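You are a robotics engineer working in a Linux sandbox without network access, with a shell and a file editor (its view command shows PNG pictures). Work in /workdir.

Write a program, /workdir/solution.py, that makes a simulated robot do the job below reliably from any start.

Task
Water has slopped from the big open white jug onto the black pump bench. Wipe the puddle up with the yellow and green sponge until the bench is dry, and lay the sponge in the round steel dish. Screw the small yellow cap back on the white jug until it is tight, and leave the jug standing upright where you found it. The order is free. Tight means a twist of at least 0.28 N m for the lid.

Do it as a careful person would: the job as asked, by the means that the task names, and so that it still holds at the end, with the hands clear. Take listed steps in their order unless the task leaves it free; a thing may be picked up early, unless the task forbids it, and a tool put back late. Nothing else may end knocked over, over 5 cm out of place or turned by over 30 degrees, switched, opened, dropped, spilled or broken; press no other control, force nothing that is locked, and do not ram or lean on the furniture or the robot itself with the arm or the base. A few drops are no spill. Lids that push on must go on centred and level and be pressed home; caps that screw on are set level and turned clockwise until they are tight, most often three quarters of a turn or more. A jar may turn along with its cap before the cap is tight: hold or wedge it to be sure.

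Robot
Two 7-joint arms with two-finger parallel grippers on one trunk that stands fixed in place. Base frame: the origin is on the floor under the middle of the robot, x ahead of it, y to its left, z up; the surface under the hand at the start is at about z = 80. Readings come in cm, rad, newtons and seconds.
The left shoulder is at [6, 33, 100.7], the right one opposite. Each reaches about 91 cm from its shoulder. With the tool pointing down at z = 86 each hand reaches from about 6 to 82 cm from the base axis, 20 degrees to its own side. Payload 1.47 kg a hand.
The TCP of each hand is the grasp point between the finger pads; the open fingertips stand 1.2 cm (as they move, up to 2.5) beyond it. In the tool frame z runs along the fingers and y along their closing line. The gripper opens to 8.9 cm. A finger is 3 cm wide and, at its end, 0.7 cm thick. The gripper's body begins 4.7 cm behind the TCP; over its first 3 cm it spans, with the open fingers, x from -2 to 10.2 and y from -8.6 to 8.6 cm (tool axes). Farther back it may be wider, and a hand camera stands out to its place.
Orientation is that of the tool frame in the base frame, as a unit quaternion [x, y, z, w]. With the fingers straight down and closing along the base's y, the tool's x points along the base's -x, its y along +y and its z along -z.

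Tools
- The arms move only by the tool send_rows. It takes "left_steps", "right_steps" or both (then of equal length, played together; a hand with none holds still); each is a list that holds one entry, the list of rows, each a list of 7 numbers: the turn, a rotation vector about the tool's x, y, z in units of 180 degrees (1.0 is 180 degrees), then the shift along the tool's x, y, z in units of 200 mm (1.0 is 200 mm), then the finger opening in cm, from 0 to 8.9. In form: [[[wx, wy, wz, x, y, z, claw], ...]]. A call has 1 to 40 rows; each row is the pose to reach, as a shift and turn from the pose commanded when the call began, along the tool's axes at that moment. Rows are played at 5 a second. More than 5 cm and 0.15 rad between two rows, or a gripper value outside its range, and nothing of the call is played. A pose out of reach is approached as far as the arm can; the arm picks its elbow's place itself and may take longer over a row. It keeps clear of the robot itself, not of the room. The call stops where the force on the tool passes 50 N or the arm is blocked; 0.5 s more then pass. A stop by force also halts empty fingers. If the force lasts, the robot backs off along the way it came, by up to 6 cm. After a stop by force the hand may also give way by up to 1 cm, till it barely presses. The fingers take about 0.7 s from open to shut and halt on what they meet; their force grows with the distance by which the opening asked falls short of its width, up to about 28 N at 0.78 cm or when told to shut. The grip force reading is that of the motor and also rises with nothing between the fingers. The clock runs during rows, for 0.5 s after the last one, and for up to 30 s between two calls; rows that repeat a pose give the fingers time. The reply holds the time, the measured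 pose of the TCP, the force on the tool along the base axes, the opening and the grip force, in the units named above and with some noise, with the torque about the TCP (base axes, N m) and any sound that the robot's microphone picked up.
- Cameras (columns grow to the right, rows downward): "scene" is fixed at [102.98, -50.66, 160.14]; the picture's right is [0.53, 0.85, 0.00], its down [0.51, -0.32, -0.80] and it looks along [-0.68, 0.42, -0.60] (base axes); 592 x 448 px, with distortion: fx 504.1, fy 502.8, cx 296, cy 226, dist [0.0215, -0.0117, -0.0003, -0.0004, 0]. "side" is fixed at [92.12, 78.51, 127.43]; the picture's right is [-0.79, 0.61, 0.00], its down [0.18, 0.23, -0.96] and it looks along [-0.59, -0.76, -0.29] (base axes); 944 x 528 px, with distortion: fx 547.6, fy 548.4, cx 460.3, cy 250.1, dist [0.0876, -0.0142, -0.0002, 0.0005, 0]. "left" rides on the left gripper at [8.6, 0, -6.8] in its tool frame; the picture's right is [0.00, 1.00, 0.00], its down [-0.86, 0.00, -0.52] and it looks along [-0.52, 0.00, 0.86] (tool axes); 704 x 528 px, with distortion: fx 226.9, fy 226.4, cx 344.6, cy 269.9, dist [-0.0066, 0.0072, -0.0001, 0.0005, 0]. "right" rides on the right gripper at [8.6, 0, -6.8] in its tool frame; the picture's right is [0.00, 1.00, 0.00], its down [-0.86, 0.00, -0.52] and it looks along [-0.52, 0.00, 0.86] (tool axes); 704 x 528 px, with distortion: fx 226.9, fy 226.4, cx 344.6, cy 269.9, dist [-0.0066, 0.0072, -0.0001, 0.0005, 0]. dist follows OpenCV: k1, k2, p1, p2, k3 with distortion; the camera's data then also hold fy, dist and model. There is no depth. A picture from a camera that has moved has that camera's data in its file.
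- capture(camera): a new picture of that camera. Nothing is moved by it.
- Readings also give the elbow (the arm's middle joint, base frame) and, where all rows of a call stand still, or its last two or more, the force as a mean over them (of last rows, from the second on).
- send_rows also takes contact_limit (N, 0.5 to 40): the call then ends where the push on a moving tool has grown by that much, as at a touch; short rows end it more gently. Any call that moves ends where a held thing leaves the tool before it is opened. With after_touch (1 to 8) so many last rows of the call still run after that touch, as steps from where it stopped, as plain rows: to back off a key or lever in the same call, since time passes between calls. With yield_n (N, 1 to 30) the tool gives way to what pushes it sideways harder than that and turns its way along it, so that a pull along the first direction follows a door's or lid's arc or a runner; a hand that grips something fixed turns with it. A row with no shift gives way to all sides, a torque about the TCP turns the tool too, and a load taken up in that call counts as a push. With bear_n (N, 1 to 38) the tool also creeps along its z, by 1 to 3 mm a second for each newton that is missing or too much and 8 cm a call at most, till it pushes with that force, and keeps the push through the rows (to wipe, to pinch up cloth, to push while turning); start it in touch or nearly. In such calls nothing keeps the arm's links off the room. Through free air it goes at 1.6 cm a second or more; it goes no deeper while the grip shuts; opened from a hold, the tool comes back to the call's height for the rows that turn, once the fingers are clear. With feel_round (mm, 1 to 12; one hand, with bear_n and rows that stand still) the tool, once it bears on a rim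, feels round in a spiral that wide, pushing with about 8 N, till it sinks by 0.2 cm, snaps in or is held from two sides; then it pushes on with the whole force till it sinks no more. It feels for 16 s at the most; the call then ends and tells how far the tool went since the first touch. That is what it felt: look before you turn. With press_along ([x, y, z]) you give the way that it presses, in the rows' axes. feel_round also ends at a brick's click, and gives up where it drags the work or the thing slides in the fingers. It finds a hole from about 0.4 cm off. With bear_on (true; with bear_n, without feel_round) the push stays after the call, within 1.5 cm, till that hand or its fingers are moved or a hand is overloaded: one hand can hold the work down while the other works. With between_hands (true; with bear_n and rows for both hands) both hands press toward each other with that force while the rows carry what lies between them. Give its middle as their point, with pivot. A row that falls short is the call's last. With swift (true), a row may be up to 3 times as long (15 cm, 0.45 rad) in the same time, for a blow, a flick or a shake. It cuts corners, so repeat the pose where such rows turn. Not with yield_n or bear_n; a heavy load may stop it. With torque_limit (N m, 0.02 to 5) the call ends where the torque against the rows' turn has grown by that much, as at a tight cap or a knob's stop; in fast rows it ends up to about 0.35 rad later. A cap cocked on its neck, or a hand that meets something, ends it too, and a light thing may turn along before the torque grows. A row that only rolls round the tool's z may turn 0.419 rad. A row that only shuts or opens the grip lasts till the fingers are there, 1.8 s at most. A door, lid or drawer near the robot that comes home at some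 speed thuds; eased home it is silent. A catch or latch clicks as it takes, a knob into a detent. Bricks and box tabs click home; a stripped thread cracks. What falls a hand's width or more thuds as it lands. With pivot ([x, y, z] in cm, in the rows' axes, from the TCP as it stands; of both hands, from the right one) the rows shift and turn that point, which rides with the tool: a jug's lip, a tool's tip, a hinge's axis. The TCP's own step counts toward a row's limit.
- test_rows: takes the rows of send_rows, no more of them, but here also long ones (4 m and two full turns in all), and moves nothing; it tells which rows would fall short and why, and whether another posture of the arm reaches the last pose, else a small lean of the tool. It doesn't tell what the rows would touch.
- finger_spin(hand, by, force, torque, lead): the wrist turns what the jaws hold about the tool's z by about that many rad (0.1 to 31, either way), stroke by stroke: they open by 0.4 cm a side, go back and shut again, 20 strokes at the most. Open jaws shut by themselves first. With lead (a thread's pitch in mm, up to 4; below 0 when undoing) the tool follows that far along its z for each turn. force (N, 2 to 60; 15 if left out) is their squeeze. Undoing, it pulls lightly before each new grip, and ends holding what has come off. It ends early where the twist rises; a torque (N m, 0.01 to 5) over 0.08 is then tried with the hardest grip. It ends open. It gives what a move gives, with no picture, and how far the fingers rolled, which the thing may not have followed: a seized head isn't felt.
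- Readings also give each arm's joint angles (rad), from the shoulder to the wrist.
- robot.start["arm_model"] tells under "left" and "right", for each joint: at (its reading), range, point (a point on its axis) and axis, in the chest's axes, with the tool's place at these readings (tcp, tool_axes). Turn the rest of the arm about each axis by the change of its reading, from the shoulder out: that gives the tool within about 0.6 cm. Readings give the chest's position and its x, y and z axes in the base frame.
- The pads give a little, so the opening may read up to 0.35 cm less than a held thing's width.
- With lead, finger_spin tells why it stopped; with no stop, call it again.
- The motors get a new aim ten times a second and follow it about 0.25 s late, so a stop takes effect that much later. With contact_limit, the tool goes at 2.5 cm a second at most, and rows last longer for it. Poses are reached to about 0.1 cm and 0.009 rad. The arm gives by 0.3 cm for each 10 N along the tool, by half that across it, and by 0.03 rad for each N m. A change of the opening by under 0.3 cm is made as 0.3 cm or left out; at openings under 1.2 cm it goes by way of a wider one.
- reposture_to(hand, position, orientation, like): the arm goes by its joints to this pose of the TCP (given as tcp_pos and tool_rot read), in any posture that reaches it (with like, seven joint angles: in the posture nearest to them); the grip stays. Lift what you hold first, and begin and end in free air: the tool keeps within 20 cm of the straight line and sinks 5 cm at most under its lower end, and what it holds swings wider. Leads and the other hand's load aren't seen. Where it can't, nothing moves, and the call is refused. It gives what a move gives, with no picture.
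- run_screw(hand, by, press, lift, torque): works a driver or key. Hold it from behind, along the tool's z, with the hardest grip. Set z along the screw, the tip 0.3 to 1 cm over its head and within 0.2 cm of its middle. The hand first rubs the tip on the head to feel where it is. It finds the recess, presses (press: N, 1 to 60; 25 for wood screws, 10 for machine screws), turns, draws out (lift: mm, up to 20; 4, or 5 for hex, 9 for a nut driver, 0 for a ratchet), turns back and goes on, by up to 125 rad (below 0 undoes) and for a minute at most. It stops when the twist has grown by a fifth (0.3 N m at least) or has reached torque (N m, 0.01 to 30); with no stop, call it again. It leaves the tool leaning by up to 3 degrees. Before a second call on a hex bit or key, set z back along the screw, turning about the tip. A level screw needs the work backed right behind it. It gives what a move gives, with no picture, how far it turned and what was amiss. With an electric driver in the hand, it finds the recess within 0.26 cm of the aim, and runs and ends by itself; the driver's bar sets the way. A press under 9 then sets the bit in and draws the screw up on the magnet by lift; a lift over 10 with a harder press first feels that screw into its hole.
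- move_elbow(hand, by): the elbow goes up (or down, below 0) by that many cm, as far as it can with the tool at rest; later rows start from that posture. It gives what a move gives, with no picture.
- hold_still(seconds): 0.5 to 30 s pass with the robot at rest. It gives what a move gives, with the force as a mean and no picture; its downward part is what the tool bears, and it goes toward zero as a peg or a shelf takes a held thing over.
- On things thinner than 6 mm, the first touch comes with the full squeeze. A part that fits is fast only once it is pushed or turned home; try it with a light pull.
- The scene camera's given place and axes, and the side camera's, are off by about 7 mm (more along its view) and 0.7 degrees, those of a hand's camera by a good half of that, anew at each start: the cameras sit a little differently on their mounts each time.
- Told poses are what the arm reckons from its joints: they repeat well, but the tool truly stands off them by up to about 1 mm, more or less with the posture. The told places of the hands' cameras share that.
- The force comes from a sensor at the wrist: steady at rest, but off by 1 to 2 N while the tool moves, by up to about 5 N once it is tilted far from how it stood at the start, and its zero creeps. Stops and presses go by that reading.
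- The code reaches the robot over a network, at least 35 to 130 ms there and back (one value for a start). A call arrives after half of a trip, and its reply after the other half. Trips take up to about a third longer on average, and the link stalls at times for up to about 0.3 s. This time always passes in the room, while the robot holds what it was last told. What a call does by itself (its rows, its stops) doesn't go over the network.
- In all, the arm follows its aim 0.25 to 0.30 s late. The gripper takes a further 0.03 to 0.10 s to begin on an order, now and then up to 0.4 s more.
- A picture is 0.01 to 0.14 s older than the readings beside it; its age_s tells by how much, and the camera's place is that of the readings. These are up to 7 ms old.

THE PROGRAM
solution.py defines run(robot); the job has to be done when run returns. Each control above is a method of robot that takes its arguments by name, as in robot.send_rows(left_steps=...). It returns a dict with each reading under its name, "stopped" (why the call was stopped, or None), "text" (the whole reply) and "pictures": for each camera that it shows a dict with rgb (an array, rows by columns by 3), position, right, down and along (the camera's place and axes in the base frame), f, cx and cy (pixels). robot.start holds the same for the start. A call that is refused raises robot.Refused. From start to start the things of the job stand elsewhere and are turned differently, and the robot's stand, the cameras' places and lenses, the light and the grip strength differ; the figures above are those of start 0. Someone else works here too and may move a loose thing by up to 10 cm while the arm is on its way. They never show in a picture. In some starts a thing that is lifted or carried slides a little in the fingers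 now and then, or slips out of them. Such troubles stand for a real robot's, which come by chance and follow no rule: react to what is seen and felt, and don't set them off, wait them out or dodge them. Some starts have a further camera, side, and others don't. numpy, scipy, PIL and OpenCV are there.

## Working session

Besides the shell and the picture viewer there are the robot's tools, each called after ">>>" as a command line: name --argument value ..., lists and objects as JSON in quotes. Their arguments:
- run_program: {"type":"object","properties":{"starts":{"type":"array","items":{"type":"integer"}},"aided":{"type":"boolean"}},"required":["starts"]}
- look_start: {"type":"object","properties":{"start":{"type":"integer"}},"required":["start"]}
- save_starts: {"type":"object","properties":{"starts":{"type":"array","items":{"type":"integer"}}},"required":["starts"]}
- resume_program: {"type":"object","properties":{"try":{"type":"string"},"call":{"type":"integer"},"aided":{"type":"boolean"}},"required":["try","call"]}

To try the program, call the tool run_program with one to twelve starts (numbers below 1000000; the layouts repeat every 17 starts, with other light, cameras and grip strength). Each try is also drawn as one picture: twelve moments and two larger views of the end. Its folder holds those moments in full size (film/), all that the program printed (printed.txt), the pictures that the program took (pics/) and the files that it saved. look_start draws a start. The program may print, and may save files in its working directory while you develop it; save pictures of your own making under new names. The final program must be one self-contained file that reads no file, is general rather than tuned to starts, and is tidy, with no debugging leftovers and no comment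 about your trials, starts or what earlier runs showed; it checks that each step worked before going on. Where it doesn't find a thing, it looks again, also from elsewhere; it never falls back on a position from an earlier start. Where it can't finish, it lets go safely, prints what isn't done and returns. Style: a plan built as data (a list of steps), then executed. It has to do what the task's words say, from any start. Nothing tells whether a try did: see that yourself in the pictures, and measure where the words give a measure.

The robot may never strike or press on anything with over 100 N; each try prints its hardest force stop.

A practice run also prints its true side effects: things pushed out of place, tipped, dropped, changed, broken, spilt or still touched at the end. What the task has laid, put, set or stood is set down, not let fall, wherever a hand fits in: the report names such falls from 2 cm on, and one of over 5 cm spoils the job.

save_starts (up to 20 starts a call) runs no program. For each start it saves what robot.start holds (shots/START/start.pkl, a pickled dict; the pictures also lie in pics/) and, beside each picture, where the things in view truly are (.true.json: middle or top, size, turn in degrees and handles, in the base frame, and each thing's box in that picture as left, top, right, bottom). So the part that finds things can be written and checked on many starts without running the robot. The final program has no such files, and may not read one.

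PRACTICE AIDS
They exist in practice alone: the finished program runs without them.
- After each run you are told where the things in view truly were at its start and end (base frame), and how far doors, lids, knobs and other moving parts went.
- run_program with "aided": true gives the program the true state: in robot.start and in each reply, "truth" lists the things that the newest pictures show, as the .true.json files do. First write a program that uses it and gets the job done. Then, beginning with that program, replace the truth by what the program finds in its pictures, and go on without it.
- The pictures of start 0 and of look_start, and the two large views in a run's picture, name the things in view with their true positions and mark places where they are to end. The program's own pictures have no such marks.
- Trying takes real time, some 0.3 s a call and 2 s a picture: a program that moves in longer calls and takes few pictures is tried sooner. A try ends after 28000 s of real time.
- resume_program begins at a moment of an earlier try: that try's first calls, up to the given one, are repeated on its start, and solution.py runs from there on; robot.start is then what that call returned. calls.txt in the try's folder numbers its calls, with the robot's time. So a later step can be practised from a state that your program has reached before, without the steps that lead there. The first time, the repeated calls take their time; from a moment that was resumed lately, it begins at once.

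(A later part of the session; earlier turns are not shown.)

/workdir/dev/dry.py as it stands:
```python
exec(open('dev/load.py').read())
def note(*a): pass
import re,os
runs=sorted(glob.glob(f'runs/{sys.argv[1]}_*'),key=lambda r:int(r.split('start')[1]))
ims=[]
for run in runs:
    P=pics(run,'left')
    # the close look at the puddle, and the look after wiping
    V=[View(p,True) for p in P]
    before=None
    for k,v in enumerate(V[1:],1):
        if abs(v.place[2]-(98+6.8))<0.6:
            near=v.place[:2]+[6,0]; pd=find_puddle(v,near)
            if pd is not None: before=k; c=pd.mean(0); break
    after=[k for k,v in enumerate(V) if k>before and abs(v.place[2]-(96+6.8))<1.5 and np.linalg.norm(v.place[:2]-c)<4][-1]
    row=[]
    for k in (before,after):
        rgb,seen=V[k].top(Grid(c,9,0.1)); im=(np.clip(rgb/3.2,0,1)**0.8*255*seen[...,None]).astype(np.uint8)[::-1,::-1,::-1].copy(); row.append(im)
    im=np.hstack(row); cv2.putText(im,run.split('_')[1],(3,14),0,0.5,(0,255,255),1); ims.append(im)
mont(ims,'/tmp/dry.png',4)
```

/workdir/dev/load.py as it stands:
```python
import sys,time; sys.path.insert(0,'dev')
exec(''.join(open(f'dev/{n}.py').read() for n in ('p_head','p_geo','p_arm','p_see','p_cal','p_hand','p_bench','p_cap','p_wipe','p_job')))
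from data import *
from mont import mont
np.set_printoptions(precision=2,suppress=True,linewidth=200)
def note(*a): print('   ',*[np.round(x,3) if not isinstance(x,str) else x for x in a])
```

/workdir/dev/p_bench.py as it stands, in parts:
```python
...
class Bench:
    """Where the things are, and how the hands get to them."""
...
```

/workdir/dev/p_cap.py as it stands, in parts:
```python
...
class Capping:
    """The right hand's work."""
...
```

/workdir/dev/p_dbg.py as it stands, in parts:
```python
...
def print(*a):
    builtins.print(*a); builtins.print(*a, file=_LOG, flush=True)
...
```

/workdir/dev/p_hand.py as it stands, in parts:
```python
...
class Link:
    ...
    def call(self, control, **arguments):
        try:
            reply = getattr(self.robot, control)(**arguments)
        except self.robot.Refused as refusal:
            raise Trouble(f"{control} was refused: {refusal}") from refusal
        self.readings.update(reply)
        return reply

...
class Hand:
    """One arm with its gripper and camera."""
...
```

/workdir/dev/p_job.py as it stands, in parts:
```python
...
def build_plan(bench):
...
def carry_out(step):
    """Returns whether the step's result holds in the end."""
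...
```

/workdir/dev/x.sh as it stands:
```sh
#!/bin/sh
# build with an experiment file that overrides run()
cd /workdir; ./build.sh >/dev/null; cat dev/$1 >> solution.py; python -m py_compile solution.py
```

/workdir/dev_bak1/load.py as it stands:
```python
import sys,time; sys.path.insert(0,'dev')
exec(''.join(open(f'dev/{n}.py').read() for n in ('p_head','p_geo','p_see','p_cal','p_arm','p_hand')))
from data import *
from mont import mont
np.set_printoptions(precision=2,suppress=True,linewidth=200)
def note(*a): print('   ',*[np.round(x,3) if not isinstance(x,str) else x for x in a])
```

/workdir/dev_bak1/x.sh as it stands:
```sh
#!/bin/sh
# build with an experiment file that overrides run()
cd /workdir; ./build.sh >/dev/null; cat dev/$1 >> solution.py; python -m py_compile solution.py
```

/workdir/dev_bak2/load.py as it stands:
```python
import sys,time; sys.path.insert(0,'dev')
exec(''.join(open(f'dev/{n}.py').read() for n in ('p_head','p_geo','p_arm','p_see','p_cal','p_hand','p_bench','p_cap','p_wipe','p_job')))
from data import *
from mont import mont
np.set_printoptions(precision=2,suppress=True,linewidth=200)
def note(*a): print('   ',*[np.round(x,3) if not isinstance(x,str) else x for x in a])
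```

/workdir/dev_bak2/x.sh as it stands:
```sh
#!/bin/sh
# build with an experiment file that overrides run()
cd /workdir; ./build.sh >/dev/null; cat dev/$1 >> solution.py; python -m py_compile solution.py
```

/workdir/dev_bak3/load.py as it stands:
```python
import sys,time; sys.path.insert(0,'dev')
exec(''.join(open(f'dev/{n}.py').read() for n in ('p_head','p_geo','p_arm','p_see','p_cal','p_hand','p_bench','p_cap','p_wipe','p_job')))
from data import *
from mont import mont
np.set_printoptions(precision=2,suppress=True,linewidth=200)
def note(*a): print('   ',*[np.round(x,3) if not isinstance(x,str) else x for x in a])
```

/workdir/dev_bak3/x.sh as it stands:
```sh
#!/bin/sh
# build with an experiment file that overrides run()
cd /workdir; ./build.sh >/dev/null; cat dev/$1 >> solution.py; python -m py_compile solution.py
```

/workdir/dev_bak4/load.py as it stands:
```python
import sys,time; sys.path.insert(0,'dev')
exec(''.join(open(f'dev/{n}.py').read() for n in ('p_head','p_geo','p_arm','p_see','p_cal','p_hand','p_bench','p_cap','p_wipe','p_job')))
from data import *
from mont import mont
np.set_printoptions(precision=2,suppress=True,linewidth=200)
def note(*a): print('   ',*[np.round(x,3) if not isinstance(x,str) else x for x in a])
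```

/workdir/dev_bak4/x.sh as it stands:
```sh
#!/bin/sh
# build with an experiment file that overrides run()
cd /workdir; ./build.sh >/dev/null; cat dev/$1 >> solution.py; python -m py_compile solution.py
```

>>> run_program --starts '[1003,1004,1005,1006,1007,1008,1009,1010,1011,1012,1013,1014]'

```text
start 1003: the program ran to its end; ended at 154 s after 89 calls; force stops 0; side effects: none; picture: runs/028_start1003/film.png
truly, at the start (base frame, cm): sponge middle [30.9, 7.8, 81.6]; steel parts dish middle [48.6, 39.5, 82.1], turned -147.0 degrees; water jug middle [49.3, -43.8, 93.4], turned 4.0 degrees; lid middle [47.0, -14.0, 81.1], turned 90.0 degrees
truly, at the end (base frame, cm): sponge middle [48.5, 39.5, 83.0]; steel parts dish middle [48.6, 39.5, 82.1], turned -147.0 degrees; water jug middle [49.3, -43.8, 93.4], turned 4.0 degrees; lid middle [49.3, -43.8, 106.1], turned 180.0 degrees
truly, parts that move: pump inlet clamp screw turns from 0 (shut) to 720 (open) degrees: 630 at the start, 630 to 630 on the way, 630 at the end; gauge coupler first cam lever turns from 0 (shut) to 125 (open) degrees: 0 at the start, 0 to 0 on the way, 0 at the end; gauge coupler second cam lever turns from 0 (shut) to 125 (open) degrees: 0 at the start, 0 to 0 on the way, 0 at the end; test valve lever turns from 0 (shut) to 90 (open) degrees: 0 at the start, 0 to 0 on the way, 0 at the end; spare clamp screw turns from 0 (shut) to 720 (open) degrees: 0 at the start, 0 to 0 on the way, 0 at the end; spare clamp screw turns from 0 (shut) to 720 (open) degrees: 0 at the start, 0 to 0 on the way, 0 at the end; dust cap second cam lever turns from 0 (shut) to 125 (open) degrees: -0 at the start, -0 to -0 on the way, -0 at the end; dust cap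 first cam lever turns from 0 (shut) to 125 (open) degrees: -0 at the start, -0 to -0 on the way, -0 at the end
The jug is capped, the bench is dry and the sponge lies in the dish.

start 1004: the program ran to its end; ended at 163 s after 95 calls; force stops 0; side effects: none; picture: runs/028_start1004/film.png
truly, at the start (base frame, cm): sponge middle [42.3, -4.6, 81.6]; steel parts dish middle [54.4, 29.1, 82.1], turned 110.0 degrees; water jug middle [47.0, -31.3, 93.4], turned -166.0 degrees
truly, at the end (base frame, cm): sponge middle [54.4, 29.3, 83.0]; steel parts dish middle [54.4, 29.1, 82.1], turned 110.0 degrees; water jug middle [47.0, -31.2, 93.4], turned -167.0 degrees; lid middle [47.0, -31.2, 106.1], turned 172.0 degrees
truly, parts that move: gauge coupler first cam lever turns from 0 (shut) to 125 (open) degrees: 0 at the start, 0 to 0 on the way, 0 at the end; pump outlet clamp screw turns from 0 (shut) to 720 (open) degrees: 630 at the start, 630 to 630 on the way, 630 at the end; gauge coupler second cam lever turns from 0 (shut) to 125 (open) degrees: 0 at the start, 0 to 0 on the way, 0 at the end; test valve lever turns from 0 (shut) to 90 (open) degrees: 0 at the start, 0 to 0 on the way, 0 at the end; spare clamp screw turns from 0 (shut) to 720 (open) degrees: 0 at the start, 0 to 0 on the way, 0 at the end; dust cap second cam lever turns from 0 (shut) to 125 (open) degrees: -0 at the start, -0 to -0 on the way, -0 at the end; dust cap first cam lever turns from 0 (shut) to 125 (open) degrees: -0 at the start, -0 to -0 on the way, -0 at the end; gauge needle turns from 0 (shut) to 270 (open) degrees: 0 at the start, 0 to 0 on the way, 0 at the end
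The jug is capped, the bench is dry and the sponge lies in the dish.

start 1005: the program ran to its end; ended at 157 s after 91 calls; force stops 0; side effects: none; picture: runs/028_start1005/film.png
truly, at the start (base frame, cm): sponge middle [43.0, -18.6, 81.6]; steel parts dish middle [53.1, 29.5, 82.1], turned -130.0 degrees; water jug middle [43.7, -45.7, 93.4], turned 52.0 degrees; test valve lever middle [61.6, -3.5, 84.5], turned to 0.0 degrees (shut 0.0, open 90.0); dust cap second cam lever middle [59.9, 9.8, 81.8], turned to -0.0 degrees (shut 0.0, open 125.0); dust cap middle [62.5, 10.1, 81.8], turned -10.0 degrees; battery plug middle [68.5, 23.7, 89.3], turned 90.0 degrees
truly, at the end (base frame, cm): sponge middle [53.4, 29.5, 83.0]; steel parts dish middle [53.1, 29.5, 82.1], turned -130.0 degrees; water jug middle [43.7, -45.7, 93.4], turned 52.0 degrees; lid middle [43.7, -45.7, 106.1], turned -173.0 degrees
truly, parts that move: test valve lever turns from 0 (shut) to 90 (open) degrees: 0 at the start, 0 to 0 on the way, 0 at the end; dust cap second cam lever turns from 0 (shut) to 125 (open) degrees: -0 at the start, -0 to -0 on the way, -0 at the end; pump outlet clamp screw turns from 0 (shut) to 720 (open) degrees: 630 at the start, 630 to 630 on the way, 630 at the end; gauge coupler first cam lever turns from 0 (shut) to 125 (open) degrees: 0 at the start, 0 to 0 on the way, 0 at the end; gauge coupler second cam lever turns from 0 (shut) to 125 (open) degrees: 0 at the start, 0 to 0 on the way, 0 at the end; spare clamp screw turns from 0 (shut) to 720 (open) degrees: 0 at the start, 0 to 0 on the way, 0 at the end; spare clamp screw turns from 0 (shut) to 720 (open) degrees: 0 at the start, 0 to 0 on the way, 0 at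 the end; gauge needle turns from 0 (shut) to 270 (open) degrees: 0 at the start, 0 to 0 on the way, 0 at the end
The jug is capped, the bench is dry and the sponge lies in the dish.

start 1006: the program ran to its end; ended at 155 s after 88 calls; force stops 0; side effects: none; picture: runs/028_start1006/film.png
truly, at the start (base frame, cm): sponge middle [53.1, -15.5, 81.6]; steel parts dish middle [54.8, 43.7, 82.1], turned -81.0 degrees; water jug middle [51.3, -43.4, 93.4], turned -39.0 degrees
truly, at the end (base frame, cm): sponge middle [54.8, 43.8, 83.0]; steel parts dish middle [54.8, 43.7, 82.1], turned -81.0 degrees; water jug middle [51.3, -43.4, 93.4], turned -40.0 degrees; lid middle [51.3, -43.4, 106.1], turned -169.0 degrees
truly, parts that move: gauge coupler first cam lever turns from 0 (shut) to 125 (open) degrees: 0 at the start, 0 to 0 on the way, 0 at the end; gauge coupler second cam lever turns from 0 (shut) to 125 (open) degrees: 0 at the start, 0 to 0 on the way, 0 at the end; pump outlet clamp screw turns from 0 (shut) to 720 (open) degrees: 630 at the start, 630 to 630 on the way, 630 at the end; test valve lever turns from 0 (shut) to 90 (open) degrees: 0 at the start, 0 to 0 on the way, 0 at the end; spare clamp screw turns from 0 (shut) to 720 (open) degrees: 0 at the start, 0 to 0 on the way, 0 at the end; dust cap second cam lever turns from 0 (shut) to 125 (open) degrees: -0 at the start, -0 to -0 on the way, -0 at the end; dust cap first cam lever turns from 0 (shut) to 125 (open) degrees: -0 at the start, -0 to -0 on the way, -0 at the end; gauge needle turns from 0 (shut) to 270 (open) degrees: 0 at the start, 0 to 0 on the way, 0 at the end
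The jug is capped, the bench is dry and the sponge lies in the dish.

start 1007: the program ran to its end; ended at 159 s after 89 calls; force stops 0; side effects: none; picture: runs/028_start1007/film.png
truly, at the start (base frame, cm): sponge middle [53.3, -14.2, 81.6]; steel parts dish middle [55.4, 41.7, 82.1], turned 131.0 degrees; water jug middle [51.7, -30.0, 93.4], turned -10.0 degrees
truly, at the end (base frame, cm): sponge middle [55.5, 41.8, 83.0]; steel parts dish middle [55.4, 41.7, 82.1], turned 131.0 degrees; water jug middle [51.7, -30.0, 93.4], turned -10.0 degrees; lid middle [51.7, -30.0, 106.1], turned -175.0 degrees
truly, parts that move: gauge coupler first cam lever turns from 0 (shut) to 125 (open) degrees: 0 at the start, 0 to 0 on the way, 0 at the end; test valve lever turns from 0 (shut) to 90 (open) degrees: 0 at the start, 0 to 0 on the way, 0 at the end; gauge coupler second cam lever turns from 0 (shut) to 125 (open) degrees: 0 at the start, 0 to 0 on the way, 0 at the end; pump outlet clamp screw turns from 0 (shut) to 720 (open) degrees: 630 at the start, 630 to 630 on the way, 630 at the end; spare clamp screw turns from 0 (shut) to 720 (open) degrees: 0 at the start, 0 to 0 on the way, 0 at the end; dust cap second cam lever turns from 0 (shut) to 125 (open) degrees: -0 at the start, -0 to -0 on the way, -0 at the end; dust cap first cam lever turns from 0 (shut) to 125 (open) degrees: -0 at the start, -0 to -0 on the way, -0 at the end; gauge needle turns from 0 (shut) to 270 (open) degrees: 0 at the start, 0 to 0 on the way, 0 at the end
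The jug is capped, the bench is dry and the sponge lies in the dish.

start 1008: the program ran to its end; ended at 155 s after 92 calls; force stops 0; side effects: none; picture: runs/028_start1008/film.png
truly, at the start (base frame, cm): sponge middle [51.8, -8.2, 81.6]; steel parts dish middle [47.2, 36.3, 82.1], turned 143.0 degrees; water jug middle [45.0, -51.0, 93.4], turned 161.0 degrees; test valve lever middle [61.6, 1.5, 84.5], turned to 0.0 degrees (shut 0.0, open 90.0); dust cap second cam lever middle [59.9, 14.8, 81.8], turned to -0.0 degrees (shut 0.0, open 125.0); gauge coupler middle [63.2, -1.0, 82.7], turned -177.0 degrees
truly, at the end (base frame, cm): sponge middle [47.4, 36.4, 83.0]; steel parts dish middle [47.2, 36.3, 82.1], turned 143.0 degrees; water jug middle [45.0, -51.0, 93.4], turned 161.0 degrees; lid middle [45.0, -51.0, 106.1], turned 166.0 degrees
truly, parts that move: test valve lever turns from 0 (shut) to 90 (open) degrees: 0 at the start, 0 to 0 on the way, 0 at the end; dust cap second cam lever turns from 0 (shut) to 125 (open) degrees: -0 at the start, -0 to -0 on the way, -0 at the end; gauge coupler first cam lever turns from 0 (shut) to 125 (open) degrees: 0 at the start, 0 to 0 on the way, 0 at the end; gauge coupler second cam lever turns from 0 (shut) to 125 (open) degrees: 0 at the start, 0 to 0 on the way, 0 at the end; spare clamp screw turns from 0 (shut) to 720 (open) degrees: 0 at the start, 0 to 0 on the way, 0 at the end; dust cap first cam lever turns from 0 (shut) to 125 (open) degrees: -0 at the start, -0 to -0 on the way, -0 at the end; gauge needle turns from 0 (shut) to 270 (open) degrees: 0 at the start, 0 to 0 on the way, 0 at the end; spare clamp screw turns from 0 (shut) to 720 (open) degrees: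 0 at the start, 0 to 0 on the way, 0 at the end
The jug is capped, the bench is dry and the sponge lies in the dish.

start 1009: the program ran to its end; ended at 155 s after 88 calls; force stops 0; side effects: none; picture: runs/028_start1009/film.png
truly, at the start (base frame, cm): sponge middle [32.1, -17.9, 81.6]; steel parts dish middle [49.0, 28.9, 82.1], turned -40.0 degrees; water jug middle [42.0, -39.3, 93.4], turned 117.0 degrees; test valve lever middle [56.6, -3.5, 84.5], turned to 0.0 degrees (shut 0.0, open 90.0); dust cap second cam lever middle [54.9, 9.8, 81.8], turned to -0.0 degrees (shut 0.0, open 125.0); gauge coupler middle [58.2, -6.0, 82.7], turned -177.0 degrees; dust cap middle [57.5, 10.1, 81.8], turned -10.0 degrees; dust cap first cam lever middle [59.9, 8.9, 81.8], turned to -0.0 degrees (shut 0.0, open 125.0); gauge coupler first cam lever middle [55.9, -10.9, 81.8], turned to 0.0 degrees (shut 0.0, open 125.0); battery plug middle [63.5, 23.7, 89.3], turned 90.0 degrees
truly, at the end (base frame, cm): sponge middle [49.3, 28.9, 83.0]; steel parts dish middle [49.0, 28.9, 82.1], turned -40.0 degrees; water jug middle [42.0, -39.3, 93.4], turned 117.0 degrees; lid middle [42.0, -39.3, 106.1], turned -166.0 degrees
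truly, parts that move: test valve lever turns from 0 (shut) to 90 (open) degrees: 0 at the start, 0 to 0 on the way, 0 at the end; dust cap second cam lever turns from 0 (shut) to 125 (open) degrees: -0 at the start, -0 to -0 on the way, -0 at the end; dust cap first cam lever turns from 0 (shut) to 125 (open) degrees: -0 at the start, -0 to -0 on the way, -0 at the end; gauge coupler first cam lever turns from 0 (shut) to 125 (open) degrees: 0 at the start, 0 to 0 on the way, 0 at the end; pump outlet clamp screw turns from 0 (shut) to 720 (open) degrees: 630 at the start, 630 to 630 on the way, 630 at the end; gauge coupler second cam lever turns from 0 (shut) to 125 (open) degrees: 0 at the start, 0 to 0 on the way, 0 at the end; spare clamp screw turns from 0 (shut) to 720 (open) degrees: 0 at the start, 0 to 0 on the way, 0 at the end; spare clamp screw turns from 0 (shut) to 720 (open) degrees: 0 at the start, 0 to 0 on the way, 0 at the end
The jug is capped, the bench is dry and the sponge lies in the dish.

start 1010: the program ran to its end; ended at 160 s after 92 calls; force stops 0; side effects: none; picture: runs/028_start1010/film.png
truly, at the start (base frame, cm): sponge middle [56.1, -6.0, 81.6]; steel parts dish middle [60.2, 32.1, 82.1], turned -38.0 degrees; water jug middle [47.0, -44.3, 93.4], turned 132.0 degrees; test valve lever middle [66.6, 1.5, 84.5], turned to 0.0 degrees (shut 0.0, open 90.0)
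truly, at the end (base frame, cm): sponge middle [60.4, 32.2, 83.0]; steel parts dish middle [60.2, 32.1, 82.1], turned -38.0 degrees; water jug middle [47.0, -44.3, 93.4], turned 132.0 degrees; lid middle [47.0, -44.3, 106.1], turned 178.0 degrees
truly, parts that move: test valve lever turns from 0 (shut) to 90 (open) degrees: 0 at the start, 0 to 0 on the way, 0 at the end; pump outlet clamp screw turns from 0 (shut) to 720 (open) degrees: 630 at the start, 630 to 630 on the way, 630 at the end; gauge coupler first cam lever turns from 0 (shut) to 125 (open) degrees: 0 at the start, 0 to 0 on the way, 0 at the end; gauge coupler second cam lever turns from 0 (shut) to 125 (open) degrees: 0 at the start, 0 to 0 on the way, 0 at the end; spare clamp screw turns from 0 (shut) to 720 (open) degrees: 0 at the start, 0 to 0 on the way, 0 at the end; spare clamp screw turns from 0 (shut) to 720 (open) degrees: 0 at the start, 0 to 0 on the way, 0 at the end; dust cap second cam lever turns from 0 (shut) to 125 (open) degrees: -0 at the start, -0 to -0 on the way, -0 at the end; gauge needle turns from 0 (shut) to 270 (open) degrees: 0 at the start, 0 to 0 on the way, 0 at the end
The jug is capped, the bench is dry and the sponge lies in the dish.

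start 1011: the program ran to its end; ended at 169 s after 97 calls; force stops 0; side effects: none; picture: runs/028_start1011/film.png
truly, at the start (base frame, cm): sponge middle [66.4, -3.5, 81.6]; steel parts dish middle [63.9, 45.4, 82.1], turned -20.0 degrees; water jug middle [53.1, -31.8, 93.4], turned -92.0 degrees
truly, at the end (base frame, cm): sponge middle [63.9, 45.6, 83.0]; steel parts dish middle [63.9, 45.4, 82.1], turned -20.0 degrees; water jug middle [53.1, -31.8, 93.4], turned -92.0 degrees; lid middle [53.1, -31.8, 106.1], turned -173.0 degrees
truly, parts that move: gauge coupler first cam lever turns from 0 (shut) to 125 (open) degrees: 0 at the start, 0 to 0 on the way, 0 at the end; gauge coupler second cam lever turns from 0 (shut) to 125 (open) degrees: 0 at the start, 0 to 0 on the way, 0 at the end; test valve lever turns from 0 (shut) to 90 (open) degrees: 0 at the start, 0 to 0 on the way, 0 at the end; spare clamp screw turns from 0 (shut) to 720 (open) degrees: 0 at the start, 0 to 0 on the way, 0 at the end; pump outlet clamp screw turns from 0 (shut) to 720 (open) degrees: 630 at the start, 630 to 630 on the way, 630 at the end; spare clamp screw turns from 0 (shut) to 720 (open) degrees: 0 at the start, 0 to 0 on the way, 0 at the end; dust cap second cam lever turns from 0 (shut) to 125 (open) degrees: -0 at the start, -0 to -0 on the way, -0 at the end; gauge needle turns from 0 (shut) to 270 (open) degrees: 0 at the start, 0 to 0 on the way, 0 at the end
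The jug is capped, the bench is dry and the sponge lies in the dish.

start 1012: the program ran to its end; ended at 159 s after 90 calls; force stops 0; side effects: none; picture: runs/028_start1012/film.png
truly, at the start (base frame, cm): sponge middle [58.4, -7.1, 81.6]; steel parts dish middle [45.1, 27.5, 82.1], turned 104.0 degrees; water jug middle [49.0, -49.6, 93.4], turned -152.0 degrees; test valve lever middle [66.6, 1.5, 84.5], turned to 0.0 degrees (shut 0.0, open 90.0)
truly, at the end (base frame, cm): sponge middle [45.2, 27.7, 83.0]; steel parts dish middle [45.1, 27.5, 82.1], turned 104.0 degrees; water jug middle [49.1, -49.5, 93.4], turned -152.0 degrees; lid middle [49.1, -49.5, 106.1], turned 170.0 degrees
truly, parts that move: test valve lever turns from 0 (shut) to 90 (open) degrees: 0 at the start, 0 to 0 on the way, 0 at the end; gauge coupler first cam lever turns from 0 (shut) to 125 (open) degrees: 0 at the start, 0 to 0 on the way, 0 at the end; gauge coupler second cam lever turns from 0 (shut) to 125 (open) degrees: 0 at the start, 0 to 0 on the way, 0 at the end; spare clamp screw turns from 0 (shut) to 720 (open) degrees: 0 at the start, 0 to 0 on the way, 0 at the end; dust cap second cam lever turns from 0 (shut) to 125 (open) degrees: -0 at the start, -0 to -0 on the way, -0 at the end; dust cap first cam lever turns from 0 (shut) to 125 (open) degrees: -0 at the start, -0 to -0 on the way, -0 at the end; gauge needle turns from 0 (shut) to 270 (open) degrees: 0 at the start, 0 to 0 on the way, 0 at the end; spare clamp screw turns from 0 (shut) to 720 (open) degrees: 0 at the start, 0 to 0 on the way, 0 at the end
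The jug is capped, the bench is dry and the sponge lies in the dish.

start 1013: the program ran to its end; ended at 159 s after 90 calls; force stops 0; side effects: none; picture: runs/028_start1013/film.png
truly, at the start (base frame, cm): sponge middle [51.4, -8.3, 81.6]; steel parts dish middle [42.2, 50.6, 82.1], turned -171.0 degrees; water jug middle [48.1, -50.6, 93.4], turned 25.0 degrees
truly, at the end (base frame, cm): sponge middle [42.3, 50.9, 83.0]; steel parts dish middle [42.2, 50.6, 82.1], turned -171.0 degrees; water jug middle [48.1, -50.6, 93.4], turned 25.0 degrees; lid middle [48.1, -50.6, 106.1], turned 170.0 degrees
truly, parts that move: gauge coupler first cam lever turns from 0 (shut) to 125 (open) degrees: 0 at the start, 0 to 0 on the way, 0 at the end; gauge coupler second cam lever turns from 0 (shut) to 125 (open) degrees: 0 at the start, 0 to 0 on the way, 0 at the end; test valve lever turns from 0 (shut) to 90 (open) degrees: 0 at the start, 0 to 0 on the way, 0 at the end; spare clamp screw turns from 0 (shut) to 720 (open) degrees: 0 at the start, 0 to 0 on the way, 0 at the end; dust cap second cam lever turns from 0 (shut) to 125 (open) degrees: -0 at the start, -0 to -0 on the way, -0 at the end; dust cap first cam lever turns from 0 (shut) to 125 (open) degrees: -0 at the start, -0 to -0 on the way, -0 at the end; gauge needle turns from 0 (shut) to 270 (open) degrees: 0 at the start, 0 to 0 on the way, 0 at the end; spare clamp screw turns from 0 (shut) to 720 (open) degrees: 0 at the start, 0 to 0 on the way, 0 at the end
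The jug is capped, the bench is dry and the sponge lies in the dish.

start 1014: the program ran to its end; ended at 245 s after 138 calls; force stops 0; side effects: none; picture: runs/028_start1014/film.png
truly, at the start (base frame, cm): sponge middle [40.2, -22.9, 81.6]; steel parts dish middle [44.2, 19.2, 82.1], turned 72.0 degrees; water jug middle [47.4, -56.5, 93.4], turned 14.0 degrees
truly, at the end (base frame, cm): sponge middle [44.3, 19.2, 83.0]; steel parts dish middle [44.2, 19.2, 82.1], turned 73.0 degrees; water jug middle [47.4, -56.5, 93.4], turned 14.0 degrees; lid middle [47.4, -56.5, 106.1], turned -73.0 degrees
truly, parts that move: gauge coupler first cam lever turns from 0 (shut) to 125 (open) degrees: 0 at the start, 0 to 0 on the way, 0 at the end; gauge coupler second cam lever turns from 0 (shut) to 125 (open) degrees: 0 at the start, 0 to 0 on the way, 0 at the end; test valve lever turns from 0 (shut) to 90 (open) degrees: 0 at the start, 0 to 0 on the way, 0 at the end; spare clamp screw turns from 0 (shut) to 720 (open) degrees: 0 at the start, 0 to 0 on the way, 0 at the end; dust cap second cam lever turns from 0 (shut) to 125 (open) degrees: -0 at the start, -0 to -0 on the way, -0 at the end; dust cap first cam lever turns from 0 (shut) to 125 (open) degrees: -0 at the start, -0 to -0 on the way, -0 at the end; gauge needle turns from 0 (shut) to 270 (open) degrees: 0 at the start, 0 to 0 on the way, 0 at the end; pump outlet clamp screw turns from 0 (shut) to 720 (open) degrees: 630 at the start, 630 to 630 on the way, 630 at the end
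The fingers are empty: the right hand did not reach [ 47.5 -56.5 111.9]: stopped in row 10 (right hand): the held thing left the tool; the commanded pose is now the measured one.
Trouble while trying to set the cap on the neck: the cap is not on the neck.
The jug is capped, the bench is dry and the sponge lies in the dish.
```

```bash
cd /workdir && python dev/dry.py 028
```

```text
(no output)
```

View /tmp/dry.png

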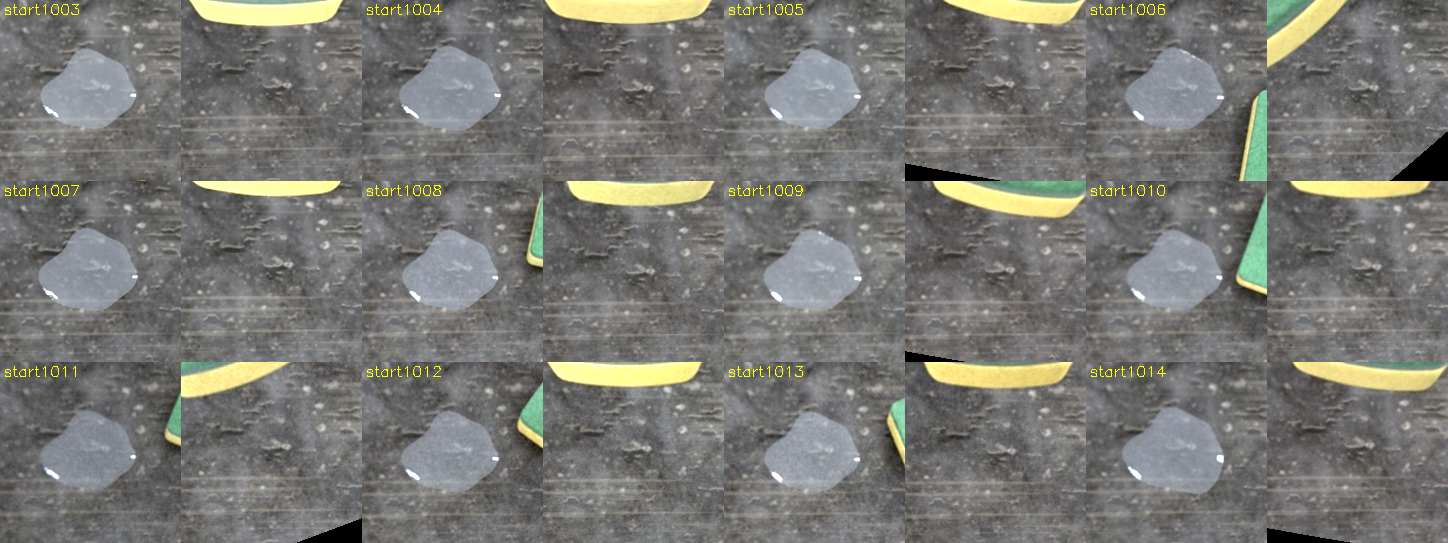

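View /workdir/runs/028_start1014/film.png

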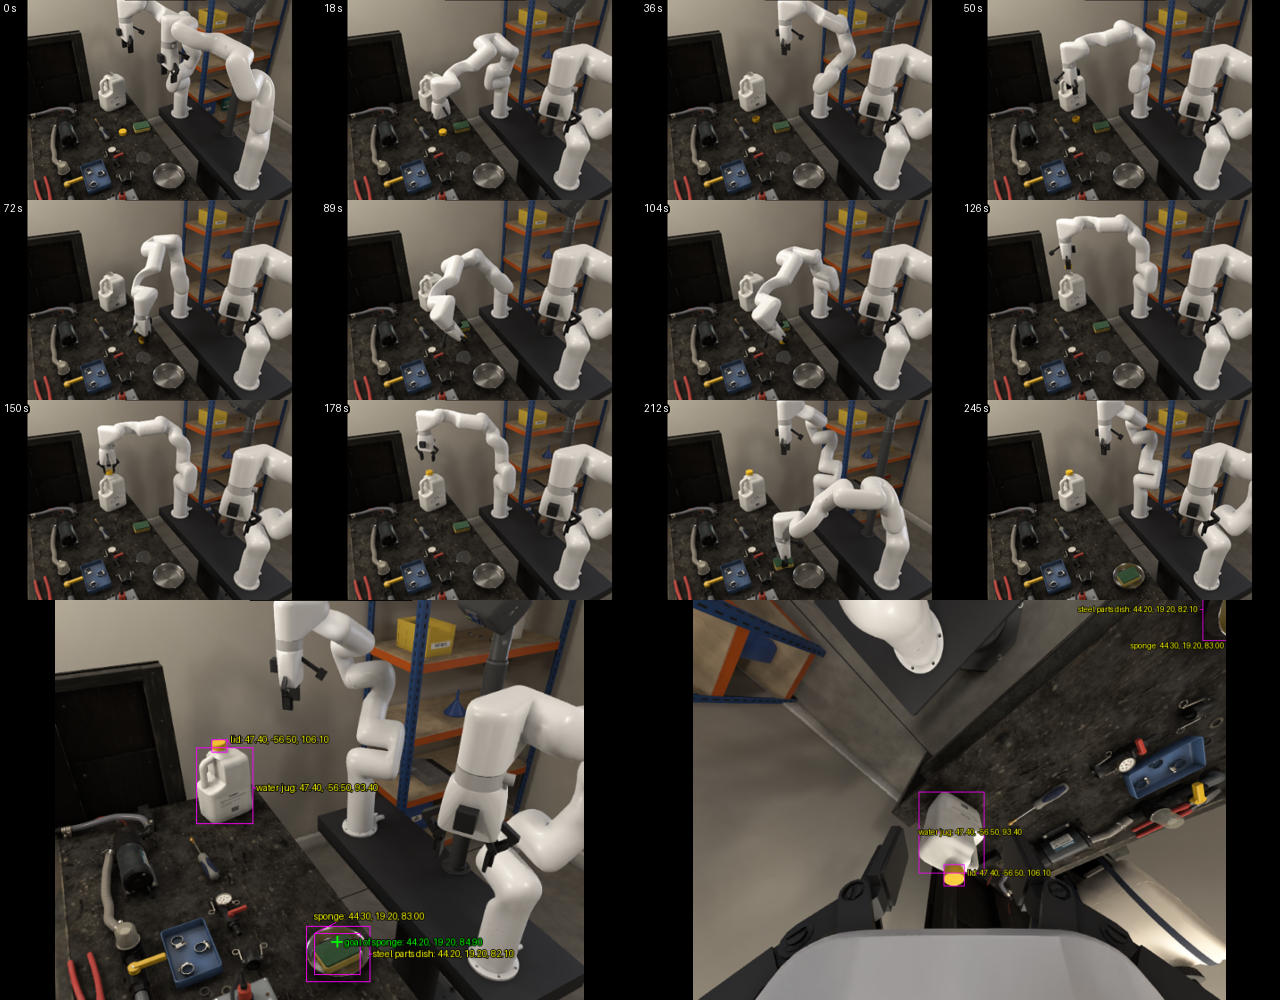

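```bash
cd /workdir && cat dev/e10.py; for r in runs/*/log.txt; do grep -H -A3 'left the tool' $r | grep -E 'left the tool|lid' | grep -v Trouble | grep -v 'fingers are' | cut -c1-200; done | head -60
```

```text
# experiment: the cap and the sponge each get away once, at a random moment of a carry; the plan has to cope
_rng = np.random.default_rng()
_drop = {"left": int(_rng.integers(3, 75)), "right": int(_rng.integers(3, 34))}
_send = Hand.send
def send(self, moves, **options):
    k = _drop[self.name]
    holding = self.opening == (0 if self.name == "right" else Wiping.SQUEEZE)
    if k is None or options or not holding or not np.any(moves):
        return _send(self, moves, **options)
    if k >= len(moves):
        _drop[self.name] = k - len(moves)
        return _send(self, moves, **options)
    _drop[self.name] = None
    wide = 5.6 if self.name == "right" else 7.5
    rows = [[*map(float, m), float(self.opening if i < k else wide)] for i, m in enumerate(moves[:k + 3])]
    self.link.call("send_rows", **{f"{self.name}_steps": [rows]})
    note("DROPPED at", self.name, self.place)
    self.link.call("send_rows", **{f"{self.name}_steps": [[[0, 0, 0, 0, 0, 0, wide]] * 4]})
    _send(self, np.zeros((5, 6)))
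    return "the held thing left the tool (emulated)"
Hand.send = send
runs/011_start5/log.txt:  [16] t=36.5 stopped in row 15 (right hand): the held thing left the tool; the commanded pose is now the measured one heard: thud
runs/011_start5/log.txt:TROUBLE the right hand did not reach [ 48.9 -43.3 116.3]: stopped in row 15 (right hand): the held thing left the tool; the commanded pose is now the measured one
runs/011_start5/log.txt-  [17] pic right [51.14, -26.79, 113.87] ('lid', [58.5, -28.7, 81.1], 28.0, 0)
runs/015_start5/log.txt:  [14] t=33.7 stopped in row 10 (right hand): the held thing left the tool heard: thud
runs/019_start13/log.txt:  [20] t=40.6 stopped in row 21 (right hand): the held thing left the tool heard: thud
runs/019_start4/log.txt:  [74] t=154.3 stopped in row 5 (right hand): the held thing left the tool
runs/020_start39/log.txt:  [33] t=63.6 stopped in row 12 (right hand): the held thing left the tool heard: thud
runs/020_start39/log.txt-  [37] pic right [45.08, -50.98, 114.03] ('lid', [45.7, -31.3, 81.1], 103.0, 0)
runs/026_start45/log.txt:  [16] t=34.6 stopped in row 10 (right hand): the held thing left the tool heard: thud
runs/026_start45/log.txt-  [20] pic right [48.68, -63.65, 113.9] ('lid', [45.9, -41.8, 81.1], 109.0, 180)
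runs/026_start51/log.txt:  [25] t=46.7 stopped in row 6 (right hand): the held thing left the tool
runs/026_start51/log.txt:  [43] t=78.2 stopped in row 10 (right hand): the held thing left the tool heard: thud
runs/026_start51/log.txt-  [47] pic right [52.51, -50.82, 114.03] ('lid', [47.4, -26.7, 81.1], 140.0, 180)
runs/026_start51/log.txt:  [66] t=123.7 stopped in row 11 (right hand): the held thing left the tool heard: thud
runs/026_start51/log.txt:  [125] t=247.4 stopped in row 17 (right hand): the held thing left the tool heard: thud
runs/026_start51/log.txt-  [129] pic left [36.88, 10.69, 109.98] ('lid', [41.0, -15.7, 81.1], -167.0, 0)
runs/027_start68/log.txt:  [16] t=34.1 stopped in row 11 (right hand): the held thing left the tool heard: thud
runs/027_start68/log.txt-  [20] pic right [49.37, -43.84, 114.0] ('lid', [49.5, -33.2, 81.1], 66.0, 0)
```

```bash
cd /workdir && cat > dev/e15.py <<'EOF'

# experiment: the cap gets away once, late in the carry to the jug; capping only
_rng = np.random.default_rng()
_state = {"armed": False, "done": False}
_send = Hand.send
def send(self, moves, **options):
    if not _state["armed"] or _state["done"] or options or not np.any(moves):
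        return _send(self, moves, **options)
    _state["done"] = True
    k = len(moves) - 2 - int(_rng.integers(0, 5))
    rows = [[*map(float, m), float(self.opening if i < k else 5.6)] for i, m in enumerate(moves[:k + 3])]
    self.link.call("send_rows", **{f"{self.name}_steps": [rows]})
    note("DROPPED row", k, len(moves), self.place)
    self.link.call("send_rows", **{f"{self.name}_steps": [[[0, 0, 0, 0, 0, 0, 5.6]] * 4]})
    _send(self, np.zeros((5, 6)))
    return "the held thing left the tool (emulated)"
Hand.send = send
_hold = Capping.hold_cap_over_neck
def hold(self):
    _state["armed"] = True
    return _hold(self)
Capping.hold_cap_over_neck = hold
def run(robot):
    plan = build_plan(Bench(robot))
    print("Not done", [step.aim for step in plan[:7] if not carry_out(step)])
EOF
sh dev/x.sh e15.py; python -c "print([(s,s%17) for s in range(74,110)])"
```

```text
[(74, 6), (75, 7), (76, 8), (77, 9), (78, 10), (79, 11), (80, 12), (81, 13), (82, 14), (83, 15), (84, 16), (85, 0), (86, 1), (87, 2), (88, 3), (89, 4), (90, 5), (91, 6), (92, 7), (93, 8), (94, 9), (95, 10), (96, 11), (97, 12), (98, 13), (99, 14), (100, 15), (101, 16), (102, 0), (103, 1), (104, 2), (105, 3), (106, 4), (107, 5), (108, 6), (109, 7)]
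```

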